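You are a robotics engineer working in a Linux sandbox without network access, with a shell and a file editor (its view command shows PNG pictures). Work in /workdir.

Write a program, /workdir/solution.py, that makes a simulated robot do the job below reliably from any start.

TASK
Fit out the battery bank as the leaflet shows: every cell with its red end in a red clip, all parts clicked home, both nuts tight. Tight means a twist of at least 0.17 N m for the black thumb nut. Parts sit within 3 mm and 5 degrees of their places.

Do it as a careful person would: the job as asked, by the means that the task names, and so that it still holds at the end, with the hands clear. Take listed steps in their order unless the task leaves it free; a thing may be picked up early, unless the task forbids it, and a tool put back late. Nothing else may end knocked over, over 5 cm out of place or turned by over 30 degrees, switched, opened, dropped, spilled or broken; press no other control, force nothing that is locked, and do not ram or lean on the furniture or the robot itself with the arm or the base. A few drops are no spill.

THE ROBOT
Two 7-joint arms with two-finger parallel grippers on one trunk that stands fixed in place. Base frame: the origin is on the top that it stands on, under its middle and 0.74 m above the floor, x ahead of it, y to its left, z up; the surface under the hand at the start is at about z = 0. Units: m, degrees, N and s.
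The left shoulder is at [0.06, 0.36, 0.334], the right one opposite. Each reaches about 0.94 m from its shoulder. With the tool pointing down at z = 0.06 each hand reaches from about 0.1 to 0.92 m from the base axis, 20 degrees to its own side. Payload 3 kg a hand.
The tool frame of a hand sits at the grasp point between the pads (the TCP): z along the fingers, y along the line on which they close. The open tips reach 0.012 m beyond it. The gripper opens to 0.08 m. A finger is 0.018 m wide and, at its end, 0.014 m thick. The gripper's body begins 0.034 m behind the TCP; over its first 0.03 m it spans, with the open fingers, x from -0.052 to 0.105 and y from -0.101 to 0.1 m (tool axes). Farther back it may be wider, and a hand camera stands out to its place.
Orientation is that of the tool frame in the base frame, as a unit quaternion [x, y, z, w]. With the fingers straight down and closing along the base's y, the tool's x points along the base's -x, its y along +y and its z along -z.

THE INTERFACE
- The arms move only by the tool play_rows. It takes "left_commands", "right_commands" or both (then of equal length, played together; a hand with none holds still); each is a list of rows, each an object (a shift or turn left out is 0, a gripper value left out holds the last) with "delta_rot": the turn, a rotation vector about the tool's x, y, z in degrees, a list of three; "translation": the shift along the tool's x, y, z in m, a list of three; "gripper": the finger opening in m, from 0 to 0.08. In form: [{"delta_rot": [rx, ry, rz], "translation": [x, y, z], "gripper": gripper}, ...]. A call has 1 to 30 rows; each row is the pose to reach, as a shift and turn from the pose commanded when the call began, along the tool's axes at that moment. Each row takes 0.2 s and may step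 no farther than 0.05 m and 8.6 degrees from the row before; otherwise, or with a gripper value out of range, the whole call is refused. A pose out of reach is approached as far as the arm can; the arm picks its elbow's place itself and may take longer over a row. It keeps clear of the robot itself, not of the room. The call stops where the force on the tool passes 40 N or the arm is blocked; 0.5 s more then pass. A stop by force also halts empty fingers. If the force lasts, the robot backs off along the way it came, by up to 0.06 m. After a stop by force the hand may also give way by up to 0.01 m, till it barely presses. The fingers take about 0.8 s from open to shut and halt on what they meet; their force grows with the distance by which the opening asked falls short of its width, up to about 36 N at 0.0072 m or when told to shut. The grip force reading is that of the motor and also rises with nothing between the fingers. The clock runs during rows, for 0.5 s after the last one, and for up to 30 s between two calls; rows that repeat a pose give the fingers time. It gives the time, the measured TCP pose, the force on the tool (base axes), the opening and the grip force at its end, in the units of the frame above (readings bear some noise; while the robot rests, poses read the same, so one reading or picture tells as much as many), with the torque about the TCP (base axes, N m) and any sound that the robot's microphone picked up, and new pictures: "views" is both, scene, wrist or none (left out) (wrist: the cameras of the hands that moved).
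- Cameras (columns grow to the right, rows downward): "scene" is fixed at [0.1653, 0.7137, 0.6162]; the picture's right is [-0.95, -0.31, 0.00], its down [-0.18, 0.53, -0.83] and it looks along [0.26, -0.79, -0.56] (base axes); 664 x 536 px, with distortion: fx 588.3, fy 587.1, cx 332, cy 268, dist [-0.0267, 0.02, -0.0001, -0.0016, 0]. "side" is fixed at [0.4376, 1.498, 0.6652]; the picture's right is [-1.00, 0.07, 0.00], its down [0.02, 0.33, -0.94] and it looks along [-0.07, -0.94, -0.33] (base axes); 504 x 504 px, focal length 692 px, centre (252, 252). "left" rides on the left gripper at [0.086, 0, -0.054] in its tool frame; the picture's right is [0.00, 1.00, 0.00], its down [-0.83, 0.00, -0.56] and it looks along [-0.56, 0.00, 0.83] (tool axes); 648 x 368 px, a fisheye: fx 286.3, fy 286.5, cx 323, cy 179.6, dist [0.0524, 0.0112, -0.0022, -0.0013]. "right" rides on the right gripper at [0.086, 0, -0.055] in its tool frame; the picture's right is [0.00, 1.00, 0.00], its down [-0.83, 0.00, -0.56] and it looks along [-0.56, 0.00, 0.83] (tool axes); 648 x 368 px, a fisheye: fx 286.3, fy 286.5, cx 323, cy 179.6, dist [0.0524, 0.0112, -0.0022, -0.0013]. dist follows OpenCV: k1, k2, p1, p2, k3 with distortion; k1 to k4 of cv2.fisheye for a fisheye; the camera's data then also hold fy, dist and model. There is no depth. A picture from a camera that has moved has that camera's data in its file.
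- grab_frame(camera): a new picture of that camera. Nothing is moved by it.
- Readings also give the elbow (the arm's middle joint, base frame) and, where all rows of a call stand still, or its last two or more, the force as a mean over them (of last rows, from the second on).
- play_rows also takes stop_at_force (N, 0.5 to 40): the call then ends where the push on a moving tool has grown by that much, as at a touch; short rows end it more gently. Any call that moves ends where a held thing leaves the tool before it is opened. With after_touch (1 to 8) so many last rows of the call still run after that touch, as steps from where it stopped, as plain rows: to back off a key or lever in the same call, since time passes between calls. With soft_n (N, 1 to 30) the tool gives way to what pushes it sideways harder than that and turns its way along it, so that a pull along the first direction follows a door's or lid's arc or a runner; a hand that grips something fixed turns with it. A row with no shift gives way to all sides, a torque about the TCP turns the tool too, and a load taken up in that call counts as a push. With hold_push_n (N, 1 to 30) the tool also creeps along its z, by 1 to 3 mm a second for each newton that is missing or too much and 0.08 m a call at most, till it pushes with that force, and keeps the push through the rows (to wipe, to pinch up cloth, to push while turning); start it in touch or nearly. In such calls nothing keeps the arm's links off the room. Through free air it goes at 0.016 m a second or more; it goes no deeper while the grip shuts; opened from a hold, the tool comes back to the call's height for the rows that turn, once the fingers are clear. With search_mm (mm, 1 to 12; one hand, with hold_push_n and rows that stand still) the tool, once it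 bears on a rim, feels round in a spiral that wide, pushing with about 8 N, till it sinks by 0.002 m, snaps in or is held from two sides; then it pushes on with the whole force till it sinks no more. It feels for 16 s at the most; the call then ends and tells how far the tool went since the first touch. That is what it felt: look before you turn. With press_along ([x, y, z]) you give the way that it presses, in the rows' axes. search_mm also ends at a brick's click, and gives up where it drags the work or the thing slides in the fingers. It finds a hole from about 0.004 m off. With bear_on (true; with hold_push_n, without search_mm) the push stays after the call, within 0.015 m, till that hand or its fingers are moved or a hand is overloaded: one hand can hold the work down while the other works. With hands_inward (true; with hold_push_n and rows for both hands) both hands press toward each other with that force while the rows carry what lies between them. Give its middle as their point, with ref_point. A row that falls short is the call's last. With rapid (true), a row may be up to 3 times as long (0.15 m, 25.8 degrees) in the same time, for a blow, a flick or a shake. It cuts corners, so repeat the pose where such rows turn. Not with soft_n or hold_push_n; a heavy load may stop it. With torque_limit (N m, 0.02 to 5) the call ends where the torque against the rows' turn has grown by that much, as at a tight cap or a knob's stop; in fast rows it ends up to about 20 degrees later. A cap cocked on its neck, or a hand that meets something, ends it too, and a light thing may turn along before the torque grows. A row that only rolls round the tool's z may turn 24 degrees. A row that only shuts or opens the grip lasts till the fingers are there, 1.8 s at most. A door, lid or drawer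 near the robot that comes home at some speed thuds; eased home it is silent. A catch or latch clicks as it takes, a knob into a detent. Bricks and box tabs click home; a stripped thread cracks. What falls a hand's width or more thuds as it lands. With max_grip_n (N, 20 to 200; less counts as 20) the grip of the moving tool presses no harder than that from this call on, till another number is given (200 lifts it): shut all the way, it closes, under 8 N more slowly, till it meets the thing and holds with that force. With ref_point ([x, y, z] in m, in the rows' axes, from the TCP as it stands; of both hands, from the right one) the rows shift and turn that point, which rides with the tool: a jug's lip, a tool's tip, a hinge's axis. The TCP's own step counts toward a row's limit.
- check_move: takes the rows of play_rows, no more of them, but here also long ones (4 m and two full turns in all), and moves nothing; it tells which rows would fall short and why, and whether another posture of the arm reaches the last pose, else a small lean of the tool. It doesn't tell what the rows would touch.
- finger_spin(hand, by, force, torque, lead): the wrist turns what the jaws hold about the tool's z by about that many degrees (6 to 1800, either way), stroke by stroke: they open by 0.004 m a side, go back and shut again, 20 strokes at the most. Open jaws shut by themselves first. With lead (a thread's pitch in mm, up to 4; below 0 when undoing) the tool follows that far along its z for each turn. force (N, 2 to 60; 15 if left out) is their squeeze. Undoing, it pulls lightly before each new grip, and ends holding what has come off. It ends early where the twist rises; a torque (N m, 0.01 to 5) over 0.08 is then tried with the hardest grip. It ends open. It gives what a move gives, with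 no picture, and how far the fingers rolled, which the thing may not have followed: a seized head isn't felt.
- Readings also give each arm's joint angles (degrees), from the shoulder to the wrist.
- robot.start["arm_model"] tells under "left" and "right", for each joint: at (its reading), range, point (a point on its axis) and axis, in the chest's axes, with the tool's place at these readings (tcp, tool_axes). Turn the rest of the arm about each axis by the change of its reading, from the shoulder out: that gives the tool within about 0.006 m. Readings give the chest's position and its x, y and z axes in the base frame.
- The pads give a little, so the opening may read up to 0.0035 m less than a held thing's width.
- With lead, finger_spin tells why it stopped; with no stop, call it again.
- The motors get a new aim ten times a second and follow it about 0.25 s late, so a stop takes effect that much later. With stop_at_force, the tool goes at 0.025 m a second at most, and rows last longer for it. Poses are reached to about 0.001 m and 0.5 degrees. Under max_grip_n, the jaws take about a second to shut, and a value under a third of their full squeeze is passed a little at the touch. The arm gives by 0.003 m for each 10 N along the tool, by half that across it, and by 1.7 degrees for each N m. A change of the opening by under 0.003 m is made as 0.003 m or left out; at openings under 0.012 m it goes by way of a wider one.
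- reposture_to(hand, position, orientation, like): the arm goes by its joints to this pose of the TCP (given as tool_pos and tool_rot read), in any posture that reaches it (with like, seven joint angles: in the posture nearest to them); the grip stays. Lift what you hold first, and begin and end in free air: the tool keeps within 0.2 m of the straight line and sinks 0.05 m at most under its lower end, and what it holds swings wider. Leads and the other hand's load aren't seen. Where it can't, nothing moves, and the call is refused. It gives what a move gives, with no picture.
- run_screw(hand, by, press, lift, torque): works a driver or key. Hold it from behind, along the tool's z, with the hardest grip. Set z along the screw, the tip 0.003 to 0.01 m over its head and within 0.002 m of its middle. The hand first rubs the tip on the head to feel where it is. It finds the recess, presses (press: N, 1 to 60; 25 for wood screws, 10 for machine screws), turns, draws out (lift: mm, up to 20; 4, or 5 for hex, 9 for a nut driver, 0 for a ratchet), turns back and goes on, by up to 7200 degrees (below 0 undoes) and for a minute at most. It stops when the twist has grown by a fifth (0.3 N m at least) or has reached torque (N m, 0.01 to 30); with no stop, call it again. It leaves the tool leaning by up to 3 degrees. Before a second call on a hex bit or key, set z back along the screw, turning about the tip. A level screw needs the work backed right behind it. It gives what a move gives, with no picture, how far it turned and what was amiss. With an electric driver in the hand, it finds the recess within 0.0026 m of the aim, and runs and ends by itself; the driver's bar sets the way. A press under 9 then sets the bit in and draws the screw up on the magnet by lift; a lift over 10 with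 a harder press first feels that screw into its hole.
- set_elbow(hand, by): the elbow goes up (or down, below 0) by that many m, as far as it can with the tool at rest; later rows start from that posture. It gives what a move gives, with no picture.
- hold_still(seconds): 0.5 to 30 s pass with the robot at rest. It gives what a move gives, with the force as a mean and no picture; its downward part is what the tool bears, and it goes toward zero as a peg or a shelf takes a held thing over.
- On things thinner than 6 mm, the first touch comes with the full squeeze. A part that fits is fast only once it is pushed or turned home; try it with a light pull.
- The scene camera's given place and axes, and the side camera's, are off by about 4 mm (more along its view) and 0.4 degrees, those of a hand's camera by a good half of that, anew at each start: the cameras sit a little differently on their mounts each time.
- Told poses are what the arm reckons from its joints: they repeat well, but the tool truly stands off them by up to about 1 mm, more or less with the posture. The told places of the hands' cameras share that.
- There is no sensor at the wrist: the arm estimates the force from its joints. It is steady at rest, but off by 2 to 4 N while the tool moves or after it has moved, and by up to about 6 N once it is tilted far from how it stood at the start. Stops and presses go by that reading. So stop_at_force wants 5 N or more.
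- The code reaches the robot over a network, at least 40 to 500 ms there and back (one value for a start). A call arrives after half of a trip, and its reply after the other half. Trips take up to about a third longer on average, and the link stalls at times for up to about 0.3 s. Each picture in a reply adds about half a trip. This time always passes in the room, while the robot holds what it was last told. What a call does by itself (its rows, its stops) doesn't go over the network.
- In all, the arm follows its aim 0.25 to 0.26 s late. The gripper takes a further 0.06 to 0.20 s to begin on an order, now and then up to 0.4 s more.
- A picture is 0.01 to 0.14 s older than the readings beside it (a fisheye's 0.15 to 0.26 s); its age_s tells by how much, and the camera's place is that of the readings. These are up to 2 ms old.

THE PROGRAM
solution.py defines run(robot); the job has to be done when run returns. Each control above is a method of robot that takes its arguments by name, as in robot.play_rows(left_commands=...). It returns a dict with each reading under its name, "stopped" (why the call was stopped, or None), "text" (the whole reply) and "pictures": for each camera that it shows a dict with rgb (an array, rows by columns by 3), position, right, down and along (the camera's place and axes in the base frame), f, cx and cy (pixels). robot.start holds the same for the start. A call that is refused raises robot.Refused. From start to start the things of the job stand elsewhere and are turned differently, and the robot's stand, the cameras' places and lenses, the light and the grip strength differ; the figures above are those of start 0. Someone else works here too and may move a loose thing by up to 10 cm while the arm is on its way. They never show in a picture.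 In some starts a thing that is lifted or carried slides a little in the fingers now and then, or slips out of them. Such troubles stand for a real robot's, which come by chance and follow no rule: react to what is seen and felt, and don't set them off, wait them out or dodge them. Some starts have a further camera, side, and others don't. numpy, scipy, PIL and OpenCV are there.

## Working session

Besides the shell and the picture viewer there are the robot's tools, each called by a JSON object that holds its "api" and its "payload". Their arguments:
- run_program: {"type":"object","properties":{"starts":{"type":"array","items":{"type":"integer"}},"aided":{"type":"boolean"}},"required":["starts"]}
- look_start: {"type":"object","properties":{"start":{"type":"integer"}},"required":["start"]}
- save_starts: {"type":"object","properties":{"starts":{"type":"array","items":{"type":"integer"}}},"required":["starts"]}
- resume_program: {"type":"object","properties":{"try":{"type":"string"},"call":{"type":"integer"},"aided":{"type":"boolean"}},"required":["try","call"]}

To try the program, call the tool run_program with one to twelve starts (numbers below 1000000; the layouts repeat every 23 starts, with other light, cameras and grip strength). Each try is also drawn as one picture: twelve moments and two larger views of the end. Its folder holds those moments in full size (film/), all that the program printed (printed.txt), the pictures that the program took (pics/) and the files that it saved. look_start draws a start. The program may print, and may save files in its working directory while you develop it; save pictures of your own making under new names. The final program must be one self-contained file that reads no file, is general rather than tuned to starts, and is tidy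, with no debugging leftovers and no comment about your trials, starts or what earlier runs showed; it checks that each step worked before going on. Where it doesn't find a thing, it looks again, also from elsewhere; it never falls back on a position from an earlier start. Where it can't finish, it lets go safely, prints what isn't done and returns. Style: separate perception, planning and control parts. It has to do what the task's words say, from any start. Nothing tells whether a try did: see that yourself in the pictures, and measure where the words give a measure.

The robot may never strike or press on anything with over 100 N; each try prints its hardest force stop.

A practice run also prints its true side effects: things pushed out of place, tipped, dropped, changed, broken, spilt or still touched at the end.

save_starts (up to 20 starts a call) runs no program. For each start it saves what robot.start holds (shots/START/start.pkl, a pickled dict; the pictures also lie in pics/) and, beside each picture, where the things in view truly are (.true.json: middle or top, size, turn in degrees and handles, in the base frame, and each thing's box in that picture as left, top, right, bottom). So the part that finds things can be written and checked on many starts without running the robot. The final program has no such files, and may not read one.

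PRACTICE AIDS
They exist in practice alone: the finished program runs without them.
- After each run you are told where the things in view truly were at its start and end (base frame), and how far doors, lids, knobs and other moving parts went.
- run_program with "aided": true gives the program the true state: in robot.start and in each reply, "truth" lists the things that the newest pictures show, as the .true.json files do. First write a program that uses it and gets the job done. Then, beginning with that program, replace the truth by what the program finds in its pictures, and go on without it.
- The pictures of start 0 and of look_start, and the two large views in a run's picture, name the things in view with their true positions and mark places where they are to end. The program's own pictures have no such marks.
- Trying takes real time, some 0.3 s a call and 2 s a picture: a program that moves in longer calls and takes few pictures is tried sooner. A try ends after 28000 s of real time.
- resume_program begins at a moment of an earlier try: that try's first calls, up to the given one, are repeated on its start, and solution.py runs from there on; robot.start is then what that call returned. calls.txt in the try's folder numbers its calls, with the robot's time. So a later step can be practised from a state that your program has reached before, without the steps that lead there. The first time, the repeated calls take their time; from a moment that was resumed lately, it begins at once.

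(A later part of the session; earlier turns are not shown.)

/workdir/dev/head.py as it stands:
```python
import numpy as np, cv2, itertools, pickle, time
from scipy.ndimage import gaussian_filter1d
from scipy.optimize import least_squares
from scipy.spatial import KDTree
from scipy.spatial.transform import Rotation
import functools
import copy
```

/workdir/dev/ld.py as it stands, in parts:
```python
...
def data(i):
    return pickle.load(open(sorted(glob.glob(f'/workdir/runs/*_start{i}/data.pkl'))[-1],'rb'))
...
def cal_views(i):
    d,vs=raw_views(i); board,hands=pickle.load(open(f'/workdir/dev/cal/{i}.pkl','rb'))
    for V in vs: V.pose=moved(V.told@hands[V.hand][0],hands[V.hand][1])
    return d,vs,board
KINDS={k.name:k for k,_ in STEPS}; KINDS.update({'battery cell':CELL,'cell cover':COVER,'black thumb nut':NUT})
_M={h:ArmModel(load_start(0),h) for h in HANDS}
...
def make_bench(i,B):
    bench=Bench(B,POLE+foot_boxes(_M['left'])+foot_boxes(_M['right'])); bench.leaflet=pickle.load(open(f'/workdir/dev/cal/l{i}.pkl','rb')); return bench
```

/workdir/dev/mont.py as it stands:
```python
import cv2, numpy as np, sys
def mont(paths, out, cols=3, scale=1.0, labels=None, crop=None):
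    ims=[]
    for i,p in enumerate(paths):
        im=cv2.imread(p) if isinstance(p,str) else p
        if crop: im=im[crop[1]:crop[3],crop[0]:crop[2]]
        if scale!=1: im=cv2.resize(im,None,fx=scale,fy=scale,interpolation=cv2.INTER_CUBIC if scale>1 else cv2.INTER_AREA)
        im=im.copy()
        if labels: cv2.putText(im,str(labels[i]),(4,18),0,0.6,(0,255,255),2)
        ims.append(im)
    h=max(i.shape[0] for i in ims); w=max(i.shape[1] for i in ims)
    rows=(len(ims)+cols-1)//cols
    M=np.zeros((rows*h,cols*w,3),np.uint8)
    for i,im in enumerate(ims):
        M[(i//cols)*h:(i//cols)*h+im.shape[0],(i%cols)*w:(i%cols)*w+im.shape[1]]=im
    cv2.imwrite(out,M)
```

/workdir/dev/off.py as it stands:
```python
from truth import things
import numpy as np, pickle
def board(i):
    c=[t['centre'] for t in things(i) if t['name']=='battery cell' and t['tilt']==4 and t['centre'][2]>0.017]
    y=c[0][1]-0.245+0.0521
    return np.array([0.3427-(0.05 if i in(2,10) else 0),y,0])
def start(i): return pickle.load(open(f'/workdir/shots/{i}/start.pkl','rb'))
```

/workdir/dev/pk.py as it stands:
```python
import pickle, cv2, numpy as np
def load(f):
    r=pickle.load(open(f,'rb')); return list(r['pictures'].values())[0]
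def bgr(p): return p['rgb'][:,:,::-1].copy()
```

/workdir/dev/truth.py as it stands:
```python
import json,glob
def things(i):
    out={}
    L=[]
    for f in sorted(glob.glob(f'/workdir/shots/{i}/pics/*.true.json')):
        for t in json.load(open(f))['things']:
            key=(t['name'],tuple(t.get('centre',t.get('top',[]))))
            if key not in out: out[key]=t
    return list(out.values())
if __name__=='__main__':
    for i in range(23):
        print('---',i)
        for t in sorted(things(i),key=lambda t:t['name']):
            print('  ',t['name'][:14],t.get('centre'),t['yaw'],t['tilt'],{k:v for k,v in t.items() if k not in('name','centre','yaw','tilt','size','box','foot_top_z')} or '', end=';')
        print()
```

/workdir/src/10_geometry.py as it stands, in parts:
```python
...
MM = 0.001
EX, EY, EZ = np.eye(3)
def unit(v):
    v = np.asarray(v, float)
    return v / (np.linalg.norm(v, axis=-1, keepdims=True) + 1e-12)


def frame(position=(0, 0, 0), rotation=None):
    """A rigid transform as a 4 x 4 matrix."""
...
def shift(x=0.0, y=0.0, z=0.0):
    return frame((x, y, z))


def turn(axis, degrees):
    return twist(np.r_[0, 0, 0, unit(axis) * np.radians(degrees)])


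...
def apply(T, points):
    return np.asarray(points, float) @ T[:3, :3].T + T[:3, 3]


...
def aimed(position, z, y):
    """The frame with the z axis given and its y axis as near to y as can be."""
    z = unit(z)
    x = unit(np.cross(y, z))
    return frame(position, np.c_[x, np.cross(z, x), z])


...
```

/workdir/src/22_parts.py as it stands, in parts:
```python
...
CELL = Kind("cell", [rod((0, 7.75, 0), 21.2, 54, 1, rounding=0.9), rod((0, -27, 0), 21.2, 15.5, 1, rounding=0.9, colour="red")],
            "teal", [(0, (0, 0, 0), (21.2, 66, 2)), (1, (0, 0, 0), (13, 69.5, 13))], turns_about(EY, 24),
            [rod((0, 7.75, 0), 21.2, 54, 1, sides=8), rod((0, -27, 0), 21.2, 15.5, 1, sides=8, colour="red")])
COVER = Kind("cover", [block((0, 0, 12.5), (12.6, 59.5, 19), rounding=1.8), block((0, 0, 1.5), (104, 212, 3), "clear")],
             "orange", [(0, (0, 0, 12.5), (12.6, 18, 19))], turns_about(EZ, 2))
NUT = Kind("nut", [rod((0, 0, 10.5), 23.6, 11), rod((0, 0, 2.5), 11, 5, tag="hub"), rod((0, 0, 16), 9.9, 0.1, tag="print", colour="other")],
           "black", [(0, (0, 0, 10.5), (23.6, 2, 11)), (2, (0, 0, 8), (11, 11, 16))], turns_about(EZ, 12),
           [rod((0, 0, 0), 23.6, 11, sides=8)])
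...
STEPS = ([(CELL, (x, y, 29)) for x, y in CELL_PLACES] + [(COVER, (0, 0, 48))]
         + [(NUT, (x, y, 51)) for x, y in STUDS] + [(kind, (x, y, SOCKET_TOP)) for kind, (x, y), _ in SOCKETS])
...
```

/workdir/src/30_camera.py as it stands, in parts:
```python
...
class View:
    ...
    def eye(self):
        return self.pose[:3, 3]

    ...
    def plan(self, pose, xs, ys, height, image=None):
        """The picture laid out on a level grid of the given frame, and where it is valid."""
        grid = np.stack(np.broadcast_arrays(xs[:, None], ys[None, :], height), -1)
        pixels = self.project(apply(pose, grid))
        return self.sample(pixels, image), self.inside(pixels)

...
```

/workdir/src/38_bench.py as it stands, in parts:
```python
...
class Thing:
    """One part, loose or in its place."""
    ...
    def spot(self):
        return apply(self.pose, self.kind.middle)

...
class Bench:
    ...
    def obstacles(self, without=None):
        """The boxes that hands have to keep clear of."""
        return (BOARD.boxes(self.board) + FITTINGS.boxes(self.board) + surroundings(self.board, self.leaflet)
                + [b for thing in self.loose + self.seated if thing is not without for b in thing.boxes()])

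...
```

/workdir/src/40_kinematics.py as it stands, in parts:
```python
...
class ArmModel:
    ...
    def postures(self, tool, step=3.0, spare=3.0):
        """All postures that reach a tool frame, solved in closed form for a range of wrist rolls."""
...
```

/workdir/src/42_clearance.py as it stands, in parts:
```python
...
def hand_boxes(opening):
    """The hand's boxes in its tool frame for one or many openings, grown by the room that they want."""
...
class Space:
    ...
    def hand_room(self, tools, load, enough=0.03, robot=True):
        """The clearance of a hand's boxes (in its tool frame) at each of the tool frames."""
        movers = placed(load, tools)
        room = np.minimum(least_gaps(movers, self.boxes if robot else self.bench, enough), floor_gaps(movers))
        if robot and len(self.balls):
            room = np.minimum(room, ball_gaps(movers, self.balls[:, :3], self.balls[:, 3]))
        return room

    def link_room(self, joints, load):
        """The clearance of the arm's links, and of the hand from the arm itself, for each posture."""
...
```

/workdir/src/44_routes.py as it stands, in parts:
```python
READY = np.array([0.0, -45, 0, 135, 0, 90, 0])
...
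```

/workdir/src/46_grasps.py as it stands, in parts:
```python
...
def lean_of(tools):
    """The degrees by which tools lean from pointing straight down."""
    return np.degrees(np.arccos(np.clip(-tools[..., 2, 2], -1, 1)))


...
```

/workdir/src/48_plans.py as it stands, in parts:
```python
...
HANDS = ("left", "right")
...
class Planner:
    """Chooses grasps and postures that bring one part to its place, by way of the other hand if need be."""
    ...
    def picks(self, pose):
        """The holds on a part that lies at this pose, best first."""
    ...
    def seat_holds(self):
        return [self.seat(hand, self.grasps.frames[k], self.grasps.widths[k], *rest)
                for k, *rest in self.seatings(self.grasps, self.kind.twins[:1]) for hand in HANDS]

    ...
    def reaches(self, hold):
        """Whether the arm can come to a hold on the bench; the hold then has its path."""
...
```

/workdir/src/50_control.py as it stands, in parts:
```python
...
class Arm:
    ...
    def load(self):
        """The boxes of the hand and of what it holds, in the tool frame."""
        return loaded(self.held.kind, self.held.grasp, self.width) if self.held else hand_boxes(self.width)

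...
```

{"api": "run_program", "payload": {"starts": [6], "aided": true}}

```text
start 6: the program ran to its end; ended at 30 s after 21 calls; force stops 0; side effects: none; picture: runs/015_start6/film.png
truly, at the start (base frame, m): cell cover middle [0.493, 0.03, 0.011], turned -90.0 degrees; yellow fuse middle [0.484, -0.297, 0.023], turned 90.0 degrees; green fuse middle [0.459, -0.393, 0.005], turned 84.0 degrees; orange fuse middle [0.105, -0.135, 0.005], turned 153.0 degrees; blue fuse middle [0.287, -0.354, 0.005], turned 71.0 degrees; black relay middle [0.2, 0.085, 0.014], turned -87.0 degrees; purple relay middle [0.501, -0.192, 0.014], turned 48.0 degrees; volt meter middle [0.105, -0.034, 0.014], turned -80.0 degrees; charging module middle [0.387, -0.383, 0.015], turned -24.0 degrees; isolator link middle [0.232, -0.185, 0.016], turned -133.0 degrees; battery cell middle [0.119, 0.153, 0.011], turned -109.0 degrees; battery cell middle [0.3, 0.245, 0.018], turned 90.0 degrees; battery cell middle [0.34, 0.245, 0.018], turned -90.0 degrees; battery cell middle [0.378, 0.245, 0.018], turned -90.0 degrees; battery cell middle [0.416, 0.245, 0.018], turned 90.0 degrees; battery cell middle [0.537, 0.216, 0.011], turned 96.0 degrees
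truly, at the end (base frame, m): cell cover middle [0.493, 0.03, 0.011], turned -90.0 degrees; yellow fuse middle [0.484, -0.297, 0.023], turned 90.0 degrees; green fuse middle [0.459, -0.393, 0.005], turned 84.0 degrees; orange fuse middle [0.105, -0.135, 0.005], turned 153.0 degrees; blue fuse middle [0.287, -0.354, 0.005], turned 71.0 degrees; black relay middle [0.2, 0.085, 0.014], turned -87.0 degrees; purple relay middle [0.501, -0.192, 0.014], turned 48.0 degrees; volt meter middle [0.105, -0.034, 0.014], turned -80.0 degrees; charging module middle [0.387, -0.383, 0.015], turned -24.0 degrees; isolator link middle [0.232, -0.185, 0.016], turned -133.0 degrees; battery cell middle [0.119, 0.153, 0.011], turned -109.0 degrees; battery cell middle [0.3, 0.245, 0.018], turned 90.0 degrees; battery cell middle [0.34, 0.245, 0.018], turned -90.0 degrees; battery cell middle [0.378, 0.245, 0.018], turned -90.0 degrees; battery cell middle [0.416, 0.245, 0.018], turned 90.0 degrees; battery cell middle [0.537, 0.216, 0.011], turned 96.0 degrees
0.05 0.014 0.0137 [-0.2 -0.1  0. ]
0.05 0.013 0.0127 [-0.9 -0.4  0. ]
0.05 0.012 0.0121 [-0.8 -0.4  1.7]
0.05 0.011 0.0121 [-1.  -0.3  3.2]
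0.05 0.01 0.0121 [-1.6  0.   5.9]
0.05 0.009 0.0121 [-3.4  0.1  8.6]
0.0 0.014 0.0138 [ 0.2  0.5 -0.7]
0.0 0.013 0.0128 [ 0.2  0.4 -0.8]
0.0 0.012 0.0123 [0.2 0.3 0.6]
0.0 0.011 0.0123 [-0.4  0.5  2.2]
0.0 0.01 0.0123 [-1.4  0.6  4.7]
0.0 0.009 0.0123 [-2.4  0.8  7.6]
```

```bash
cd /workdir/dev; cat > feas.py <<'E'
from ld import *
def world(i):
    B=pickle.load(open(f'cal/{i}.pkl','rb'))[0]; bench=make_bench(i,B); P=pickle.load(open(f'cal/p{i}.pkl','rb'))
    for n,T in P.items(): bench.loose.append(Thing(KINDS[n],T))
    S=pickle.load(open(f'cal/s{i}.pkl','rb'))
    for t in data(i)['truth']:
        k=KINDS[t['name']]; c=np.array(t['centre']); a=np.radians(t['yaw']); d=np.array([np.cos(a),np.sin(a),0])
        if k is COVER: bench.loose.append(Thing(k,aimed(c*[1,1,0],EZ,d)))
        if k is CELL:
            m=[T for n,T,cr in S if n=='cell' and np.linalg.norm(T[:3,3]-c)<0.012]
            if m and m[0][:3,1]@d>0: d=-d
            bench.loose.append(Thing(k,aimed(c,EZ,-d+(0 if not m or abs(m[0][2,1])<0.1 else EZ*m[0][2,1]))))
    for n,T,cr in S:
        if n=='nut' and cr>0.5: bench.loose.append(Thing(NUT,frame(apply(T,NUT.middle)*[1,1,0])))
    return bench
def study(i):
    bench=world(i); out=[]
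    for kind,pl in STEPS:
        place=bench.board@shift(*np.array(pl)*MM); mine=[l for l in bench.loose if l.kind is kind]
        t0=time.time(); res='NONE'; l=None
        for l in mine:
            P=Planner(_M,bench.obstacles(l),{h:READY for h in HANDS},kind,place)
            pk=P.picks(l.pose); holds,meet=P.plan(pk)
            if holds: res=''.join(h.hand[0] for h in (holds if meet else holds[:1]))+'%d/%d'%(lean_of(holds[0].tool),lean_of(holds[-1].tool)); break
            else: res='XXX(p%d,%d s%d @%s)'%(len(pk),sum(P.reaches(h) for h in pk[:400]),sum(P.reaches(h) for h in P.seat_holds[:200]),(l.spot[:2]*1000).round().astype(int))
        bench.loose=[x for x in bench.loose if x is not l]; bench.seated.append(Thing(kind,place))
        out.append('%s:%s%s'%(kind.name[:2]+kind.name.split()[-1][:1],res,'[%.0f]'%(time.time()-t0) if time.time()-t0>5 else ''))
    print(i,' '.join(o[4:] if o[:3]=='cec' else o for o in out),flush=True)
from ld import _M
if __name__=='__main__':
    for i in map(int,sys.argv[1:]): study(i)
E
export OMP_NUM_THREADS=1 OPENBLAS_NUM_THREADS=1; python feas.py 0 1 2 3 4 5 6 7 8 9 10 11 >/tmp/a.txt 2>&1 & python feas.py 12 13 14 15 16 17 18 19 20 21 22 > /tmp/b.txt 2>&1; wait; cat /tmp/a.txt /tmp/b.txt
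```

```text
0 r0/0 l0/0 l15/14 r0/0 l0/0 l0/0 coc:l0/0 nun:l0/0 nun:l0/0 blr:lr15/0 pur:rl1/0 vom:l0/0 chm:l14/15 yef:rl11/0 grf:XXX(p0,0 s195 @[ 559 -167]) orf:rl14/0 blf:lr14/0 isl:rl6/0
1 lr0/0 r0/0 l15/14 r0/0 l0/0 lr0/0 coc:r0/0 nun:r0/0 nun:r0/0 blr:rl11/0 pur:lr12/0 vom:r14/14 chm:rl0/0 yef:lrl29/0 grf:XXX(p0,0 s200 @[ 456 -230]) orf:rl14/0 blf:lr12/0 isl:XXX(p50,0 s200 @[ 199 -410])
2 r0/0 l0/0 r15/15 r0/0 r0/0 r15/0 coc:r0/0 nun:r0/0 nun:r0/0 blr:rl14/15 pur:rlr0/0 vom:r0/0 chm:r16/14 yef:XXX(p0,0 s108 @[ 311 -533]) grf:XXX(p0,0 s102 @[ 365 -528]) orf:rlr16/15 blf:rl14/0 isl:rl8/14
3 r0/0 r0/0 r15/15 r0/0 r0/0 r0/0 coc:XXX(p0,0 s84 @[ 514 -360]) nun:r0/0 nun:NONE blr:rlr1/0 pur:rlr2/0 vom:rlr2/0 chm:r0/0 yef:rl13/0 grf:XXX(p30,0 s126 @[ 148 -435]) orf:rl15/0 blf:XXX(p0,0 s94 @[ 302 -849]) isl:rl7/0
4 r0/0[5] l15/14 r0/0 lr0/0 r0/0 XXX(p1512,0 s84 @[108   9]) coc:r0/0 nun:r0/0 nun:r0/0 blr:rl14/15 pur:rl1/30 vom:rl30/15 chm:r1/0 yef:XXX(p0,0 s200 @[ 192 -359]) grf:rl15/0 orf:rl13/0 blf:XXX(p0,0 s152 @[ 552 -502]) isl:rl5/0
5 r0/0 l0/0 l15/14 r0/0 l0/0 l0/0 coc:l0/0 nun:r0/0 nun:r0/0 blr:rl14/15 pur:rl0/0 vom:l0/0 chm:r1/0 yef:XXX(p0,0 s200 @[ 506 -277]) grf:XXX(p16,0 s195 @[103 -57]) orf:rl14/0 blf:lrl15/0 isl:rl7/0
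6 r0/0 l0/0 l15/15 r0/0 l0/0 lr0/0 coc:XXX(p0,0 s104 @[493  30]) nun:r0/0 nun:r0/0 blr:rl14/0 pur:lr0/0 vom:lrl44/0 chm:r1/0 yef:r1/0 grf:rl16/0 orf:rl13/0 blf:rl14/0 isl:lr2/0
7 r15/0 lr15/0 r15/14 r0/0 r0/0 r0/0 coc:XXX(p0,0 s104 @[ 506 -274]) nun:l0/0 nun:rlr15/0 blr:rl29/14 pur:rlr14/0 vom:rl16/14 chm:r0/0 yef:rl16/0 grf:XXX(p0,0 s200 @[ 553 -513]) orf:rl14/0 blf:XXX(p8,4 s159 @[ 515 -687]) isl:rl5/0
8 r0/0 r0/0 r15/15 r0/0 r0/0 r15/0 coc:r0/0 nun:r0/0 nun:XXX(p0,0 s120 @[ 619 -576]) blr:XXX(p250,0 s100 @[ 191 -469]) pur:rlr3/0 vom:rlr30/0 chm:r11/30 yef:rl13/0 grf:rl20/0 orf:rl12/0 blf:rlr12/14 isl:rl7/0
9 r21/15 r0/0 r15/14 r0/0 r0/0 r0/0 coc:r0/0 nun:rlr15/0 nun:r0/0 blr:rlr0/0 pur:rlr1/0 vom:r0/0 chm:r1/0 yef:rlr14/14 grf:rl16/0 orf:XXX(p20,0 s36 @[ 164 -444]) blf:rlr14/0 isl:XXX(p0,0 s100 @[ 239 -684])
10 r0/0 r0/0 r15/15 r0/0 r0/0 r0/0 coc:r0/0 nun:r0/0 nun:r0/0 blr:rlr4/0 pur:rlr16/0 vom:r0/0 chm:rlr3/0 yef:rl12/0 grf:rl17/15 orf:rl13/15 blf:rl12/15 isl:rlr8/15
11 r0/0 l0/0 l15/14 r0/0 l0/0 l0/0 coc:l0/0 nun:r0/0 nun:r0/0 blr:rl14/0 pur:l28/15 vom:lr15/0 chm:r2/0 yef:XXX(p0,0 s200 @[ 240 -185]) grf:lrl17/0 orf:lrl15/0 blf:XXX(p0,0 s200 @[ 418 -184]) isl:rl7/0
12 l0/0 r0/0 l15/15 r0/0 l0/0 r0/0 coc:r0/0 nun:r0/0 nun:r0/0 blr:lr0/0 pur:rl14/0 vom:r28/14 chm:r1/0 yef:lrl15/0 grf:rlr11/0 orf:XXX(p32,0 s200 @[  94 -469]) blf:rl13/0 isl:rl37/0
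13 r0/0 r0/0 l15/15 r0/0 l0/0 XXX(p0,0 s84 @[582 147]) coc:r0/0 nun:r0/0 nun:r0/0 blr:rl0/0 pur:rl13/0 vom:rl1/0 chm:lr15/0 yef:rl13/0 grf:XXX(p0,0 s200 @[ 423 -185]) orf:rl14/0 blf:XXX(p0,0 s200 @[ 551 -209]) isl:rl4/14
14 r0/0 r0/0 r15/14 r0/0 r0/0 lr15/0 coc:r0/0 nun:r0/0 nun:r0/0 blr:rlr15/0 pur:rlr1/0 vom:r0/0 chm:r0/0 yef:rl14/0 grf:rl14/0 orf:XXX(p0,0 s37 @[ 457 -676]) blf:rlr33/0 isl:rlr20/0
15 r15/14 l0/0 l15/14 r0/0 l0/0 l0/0 coc:XXX(p0,0 s104 @[502  42]) nun:r0/0 nun:r0/0 blr:XXX(p284,0 s200 @[ 202 -416]) pur:rl28/0 vom:r0/0 chm:l3/0 yef:XXX(p28,6 s200 @[136 -58]) grf:XXX(p10,0 s195 @[182  61]) orf:XXX(p32,0 s200 @[ 100 -221]) blf:XXX(p36,0 s200 @[138  -5]) isl:lr2/0
16 r0/0 r0/0 l15/14 r0/0 l0/0 r0/0 coc:r0/0 nun:r0/0 nun:r0/0 blr:lr14/0 pur:lr44/0 vom:rl14/0 chm:r1/0 yef:rl15/0 grf:rl14/0 orf:rl13/0 blf:lrl14/0 isl:lr9/0
17 r15/14 r0/0 r15/15 r0/0 r0/0 r15/15 coc:r0/0 nun:rlr15/0 nun:r0/0 blr:rlr0/0 pur:rlr15/0 vom:rlr1/0 chm:r13/0 yef:XXX(p0,0 s99 @[ 490 -661]) grf:rl14/0 orf:rl28/14 blf:XXX(p4,2 s44 @[ 167 -635]) isl:rlr5/0
18 r15/15 l0/0 l15/15 r0/0 l0/0 l0/0 coc:l0/0 nun:r0/0 nun:r0/0 blr:lr14/0 pur:lr0/0 vom:lr16/0 chm:r7/0 yef:lr29/14 grf:rl13/0 orf:rlr17/0 blf:rl15/0 isl:rl6/0
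19 r15/15 r0/0 l15/14 r0/0 l0/0 lr0/0 coc:r0/0 nun:l0/0 nun:r0/0 blr:lr13/0 pur:XXX(p386,0 s189 @[ 157 -464]) vom:r0/0 chm:r1/0 yef:lrl16/0 grf:lrl17/0 orf:XXX(p0,0 s200 @[ 522 -259]) blf:XXX(p0,0 s200 @[ 424 -234]) isl:lr2/0
20 r0/0 l0/0 l15/14 r0/0 l0/0 l15/14 coc:XXX(p0,0 s104 @[502  39]) nun:lrl15/0 nun:r0/0 blr:lr0/0 pur:rl1/0 vom:rl0/0 chm:r1/0 yef:lr15/0 grf:lrl30/0 orf:XXX(p0,0 s200 @[ 323 -356]) blf:XXX(p22,12 s200 @[179 -91]) isl:rl6/0
21 r15/14 r0/0 r15/14 r0/0 r0/0 lr0/0 coc:r0/0 nun:r0/0 nun:r0/0 blr:rlr3/0 pur:rlr0/0 vom:r0/0 chm:r0/0 yef:XXX(p26,0 s150 @[ 149 -450]) grf:XXX(p0,0 s124 @[ 489 -578]) orf:rl14/0 blf:rl15/0 isl:rlr35/0
22 r15/15 r0/0 l15/15 r0/0 l0/0 l0/0 coc:r0/0 nun:r0/0 nun:r0/0 blr:XXX(p368,0 s190 @[ 178 -456]) pur:rl0/0 vom:r0/0 chm:r10/0 yef:lr18/0 grf:lrl13/0 orf:rl15/0 blf:rlr11/0 isl:rlr22/0
```

```bash
cd /workdir/dev; cat > g1.py <<'E'
from feas import *
cases=[(0,'green fuse'),(1,'green fuse'),(1,'isolator link'),(2,'yellow fuse'),(3,'blue fuse'),(3,'green fuse'),(4,'yellow fuse'),(4,'blue fuse'),(5,'yellow fuse'),(5,'green fuse'),(7,'green fuse'),(7,'blue fuse'),(8,'black relay'),(9,'orange fuse'),(9,'isolator link'),(11,'yellow fuse'),(11,'blue fuse'),(12,'orange fuse'),(13,'green fuse'),(13,'blue fuse'),(14,'orange fuse'),(15,'black relay'),(15,'yellow fuse'),(15,'green fuse'),(17,'yellow fuse'),(17,'blue fuse'),(19,'purple relay'),(19,'orange fuse'),(19,'blue fuse'),(20,'orange fuse'),(20,'blue fuse'),(21,'green fuse')]
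ims=[];L=[]
for i,n in cases:
    d,vs,B=cal_views(i); p=pickle.load(open(f'cal/p{i}.pkl','rb'))[n]; c=apply(p,KINDS[n].middle)
    V=max([v for v in vs if v.tag==n],key=lambda v:unit(v.eye-c)[2])
    s=np.arange(90,-90,-1.)*MM; im,ok=V.plan(frame(c*[1,1,0]),s,s,0.009)
    ims.append(np.clip(im[...,::-1]*170/np.percentile(im,90),0,255).astype(np.uint8)); L.append(f'{i} {n[:10]}')
mont(ims,'../view/a.png',cols=8,labels=L)
E
python g1.py
```

```text
(no output)
```

View /workdir/view/a.png

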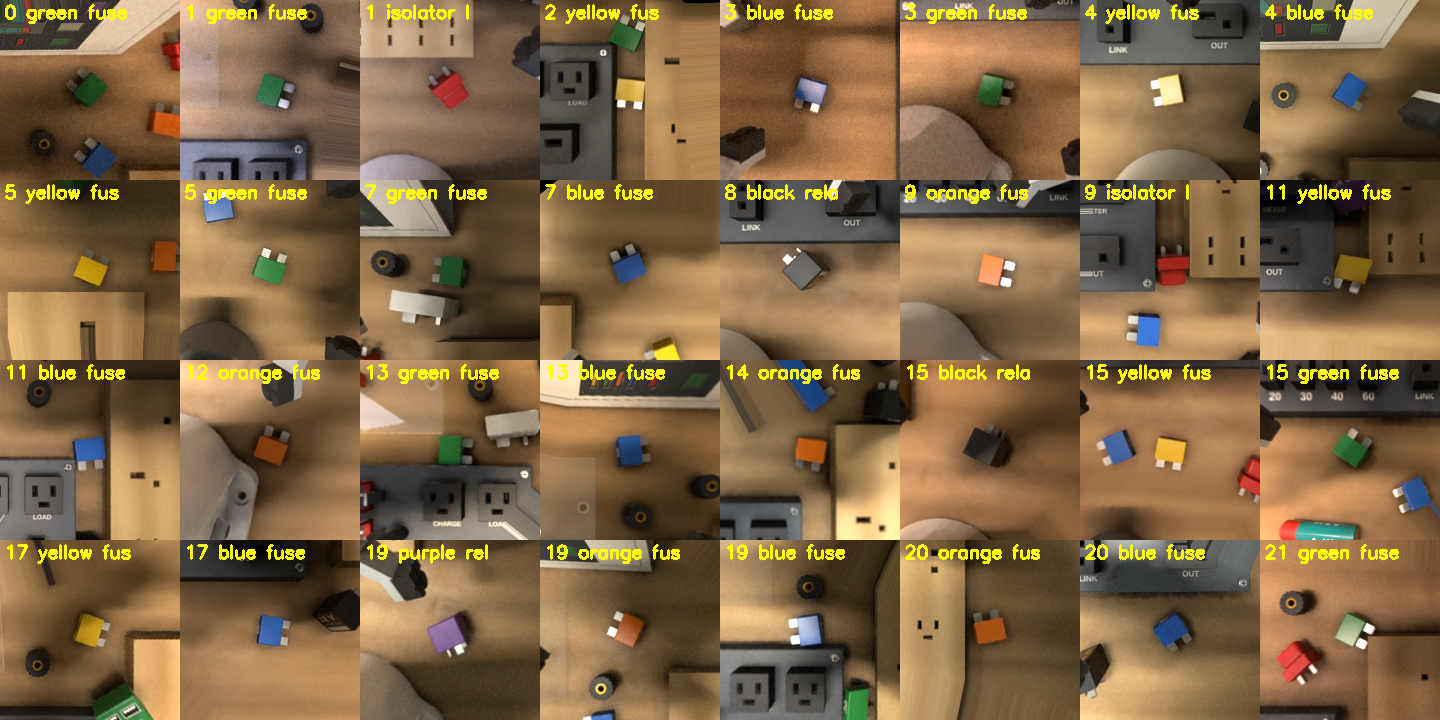

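```bash
cd /workdir/dev; cat > g2.py <<'E'
from feas import *
from ld import _M
for i,n in [(3,'green fuse'),(9,'orange fuse'),(12,'orange fuse'),(19,'purple relay'),(8,'black relay'),(5,'green fuse'),(15,'orange fuse'),(21,'yellow fuse')]:
    bench=world(i); t=[x for x in bench.loose if x.kind.name==n][0]
    k=[j for j,(kk,_) in enumerate(STEPS) if kk is t.kind][0]
    done=[kk for kk,_ in STEPS[:k]]
    bench.loose=[x for x in bench.loose if x.kind not in done]; bench.seated=[Thing(kk,bench.board@shift(*np.array(p)*MM)) for kk,p in STEPS[:k]]
    P=Planner(_M,bench.obstacles(t),{h:READY for h in HANDS},t.kind,np.eye(4)); top=t.spot*[1,1,2]
    print(i,n,top.round(3))
    for h in HANDS:
        sp=P.spaces[h]; out=unit((top-_M[h].shoulder)*[1,1,0]); row=[]
        for lean in (0,15,30,45,60):
            ok=[];kin=0;hr=0
            for b in range(0,360,30) if lean else [0]:
                d=turn(EZ,b)[:3,:3]@out; z=-EZ*np.cos(np.radians(lean))+d*np.sin(np.radians(lean)); c=0
                for roll in range(0,360,30):
                    T=aimed(top-z*0.012+EZ*0.008*np.sin(np.radians(lean)),z,np.cross(EZ,d))@turn(EZ,roll)
                    if sp.hand_room(T[None],hand_boxes(0.0))[0]<0: continue
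                    hr+=1; q=_M[h].postures(T,2,2)
                    if len(q): kin+=1; c+=sp.link_room(q,hand_boxes(0.0)).max()>0
                if c: ok.append(f'{b}:{c}')
            row.append(f'{lean}[h{hr} k{kin}] '+','.join(ok))
        print('   ',h[0],' | '.join(row))
E
python g2.py
```

```text
3 green fuse [ 0.148 -0.435  0.009]
    l 0[h0 k0]  | 15[h4 k0]  | 30[h3 k0]  | 45[h0 k0]  | 60[h0 k0] 
    r 0[h12 k0]  | 15[h111 k51] 120:1,150:2,180:2,210:1 | 30[h23 k17] 120:1 | 45[h3 k3] 150:1 | 60[h0 k0] 
9 orange fuse [ 0.164 -0.444  0.008]
    l 0[h2 k0]  | 15[h19 k2]  | 30[h2 k0]  | 45[h1 k0]  | 60[h0 k0] 
    r 0[h12 k12] 0:3 | 15[h97 k65] 60:1,90:3,120:3,150:3,270:1 | 30[h15 k11] 150:1,180:1 | 45[h1 k1]  | 60[h0 k0] 
12 orange fuse [ 0.094 -0.469  0.009]
    l 0[h0 k0]  | 15[h8 k0]  | 30[h9 k0]  | 45[h4 k0]  | 60[h0 k0] 
    r 0[h12 k0]  | 15[h142 k84] 210:3,240:1 | 30[h40 k36] 240:1 | 45[h6 k6] 240:1 | 60[h0 k0] 
19 purple relay [ 0.157 -0.464  0.03 ]
    l 0[h3 k0]  | 15[h40 k4]  | 30[h54 k6] 330:2 | 45[h14 k1] 300:1 | 60[h5 k0] 
    r 0[h12 k12] 0:3 | 15[h144 k84] 180:4,210:4,240:4,270:3 | 30[h118 k105] 60:2,180:11,240:6,270:2,300:2 | 45[h28 k26] 210:2,240:3 | 60[h9 k9] 210:1,240:1
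8 black relay [ 0.191 -0.469  0.028]
    l 0[h6 k0]  | 15[h83 k15]  | 30[h51 k10] 300:2,330:1 | 45[h8 k2] 300:2 | 60[h1 k0] 
    r 0[h12 k12] 0:11 | 15[h131 k95] 60:4,90:9,120:11,150:12,180:12,210:9,240:6,270:6,300:4 | 30[h81 k62] 60:2,90:10,120:12,150:12,180:3,210:2,240:3,270:2 | 45[h17 k15] 90:3,120:2,150:2,210:1,240:1,270:1 | 60[h5 k5] 90:1,120:1
5 green fuse [ 0.103 -0.057  0.006]
    l 0[h0 k0]  | 15[h2 k2] 240:2 | 30[h3 k3] 180:1,240:1,270:1 | 45[h4 k4] 180:1,210:1,240:1,270:1 | 60[h0 k0] 
    r 0[h0 k0]  | 15[h3 k3] 30:1,60:1,90:1 | 30[h1 k1] 60:1 | 45[h3 k2] 60:1,90:1 | 60[h0 k0] 
15 orange fuse [ 0.1   -0.221  0.011]
    l 0[h3 k3]  | 15[h43 k43] 0:6,30:6,60:3,240:3,270:3,300:6,330:6 | 30[h16 k16] 0:5,30:2,300:4,330:5 | 45[h3 k3] 270:1,300:1 | 60[h0 k0] 
    r 0[h12 k12] 0:3 | 15[h144 k108] 60:3,90:3,120:3,150:4,180:5,210:4,240:3,270:3,300:3 | 30[h39 k33] 120:2,150:4,180:5,210:4 | 45[h6 k6] 120:1,150:1,240:1 | 60[h0 k0] 
21 yellow fuse [ 0.149 -0.45   0.009]
    l 0[h1 k0]  | 15[h12 k0]  | 30[h3 k0]  | 45[h1 k0]  | 60[h0 k0] 
    r 0[h12 k12] 0:1 | 15[h111 k51] 90:1,120:3,150:1,180:1,210:1,270:1 | 30[h26 k20] 120:1,180:1,210:1 | 45[h2 k2] 120:1 | 60[h0 k0] 
```

```bash
cd /workdir; wc -l src/*.py dev/*.py | tail -80
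```

```text
    63 src/10_geometry.py
   132 src/20_shapes.py
    96 src/22_parts.py
   139 src/30_camera.py
    70 src/31_colour.py
   132 src/32_fit.py
   153 src/34_board.py
   123 src/36_poses.py
   141 src/38_bench.py
   118 src/40_kinematics.py
   144 src/42_clearance.py
    93 src/44_routes.py
    62 src/46_grasps.py
   237 src/48_plans.py
    53 src/49_viewpoints.py
    88 src/50_control.py
    65 src/52_crew.py
     9 dev/b1.py
    17 dev/b2.py
    47 dev/ba.py
     9 dev/c1.py
     8 dev/c2.py
    19 dev/c3.py
    14 dev/c4.py
    25 dev/cam0.py
    50 dev/dims.py
    34 dev/e1.py
    37 dev/e2.py
    10 dev/e3.py
     9 dev/f1.py
    24 dev/f2.py
    21 dev/f3.py
    25 dev/f4.py
    31 dev/feas.py
     9 dev/g1.py
    23 dev/g2.py
     7 dev/head.py
    17 dev/k2.py
    21 dev/k3.py
    36 dev/kin.py
    14 dev/l1.py
    45 dev/ld.py
    36 dev/lib0.py
    14 dev/m2.py
    17 dev/m3.py
    12 dev/m4.py
    19 dev/m5.py
     9 dev/m6.py
    23 dev/meas.py
    16 dev/mont.py
     7 dev/off.py
    20 dev/p1.py
    18 dev/p2.py
     4 dev/pk.py
    19 dev/s1.py
    12 dev/s2.py
     8 dev/t1.py
    15 dev/truth.py
     4 dev/v1.py
    10 dev/v2.py
    13 dev/vis.py
    11 dev/w1.py
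    33 dev/x.py
  2790 total
```

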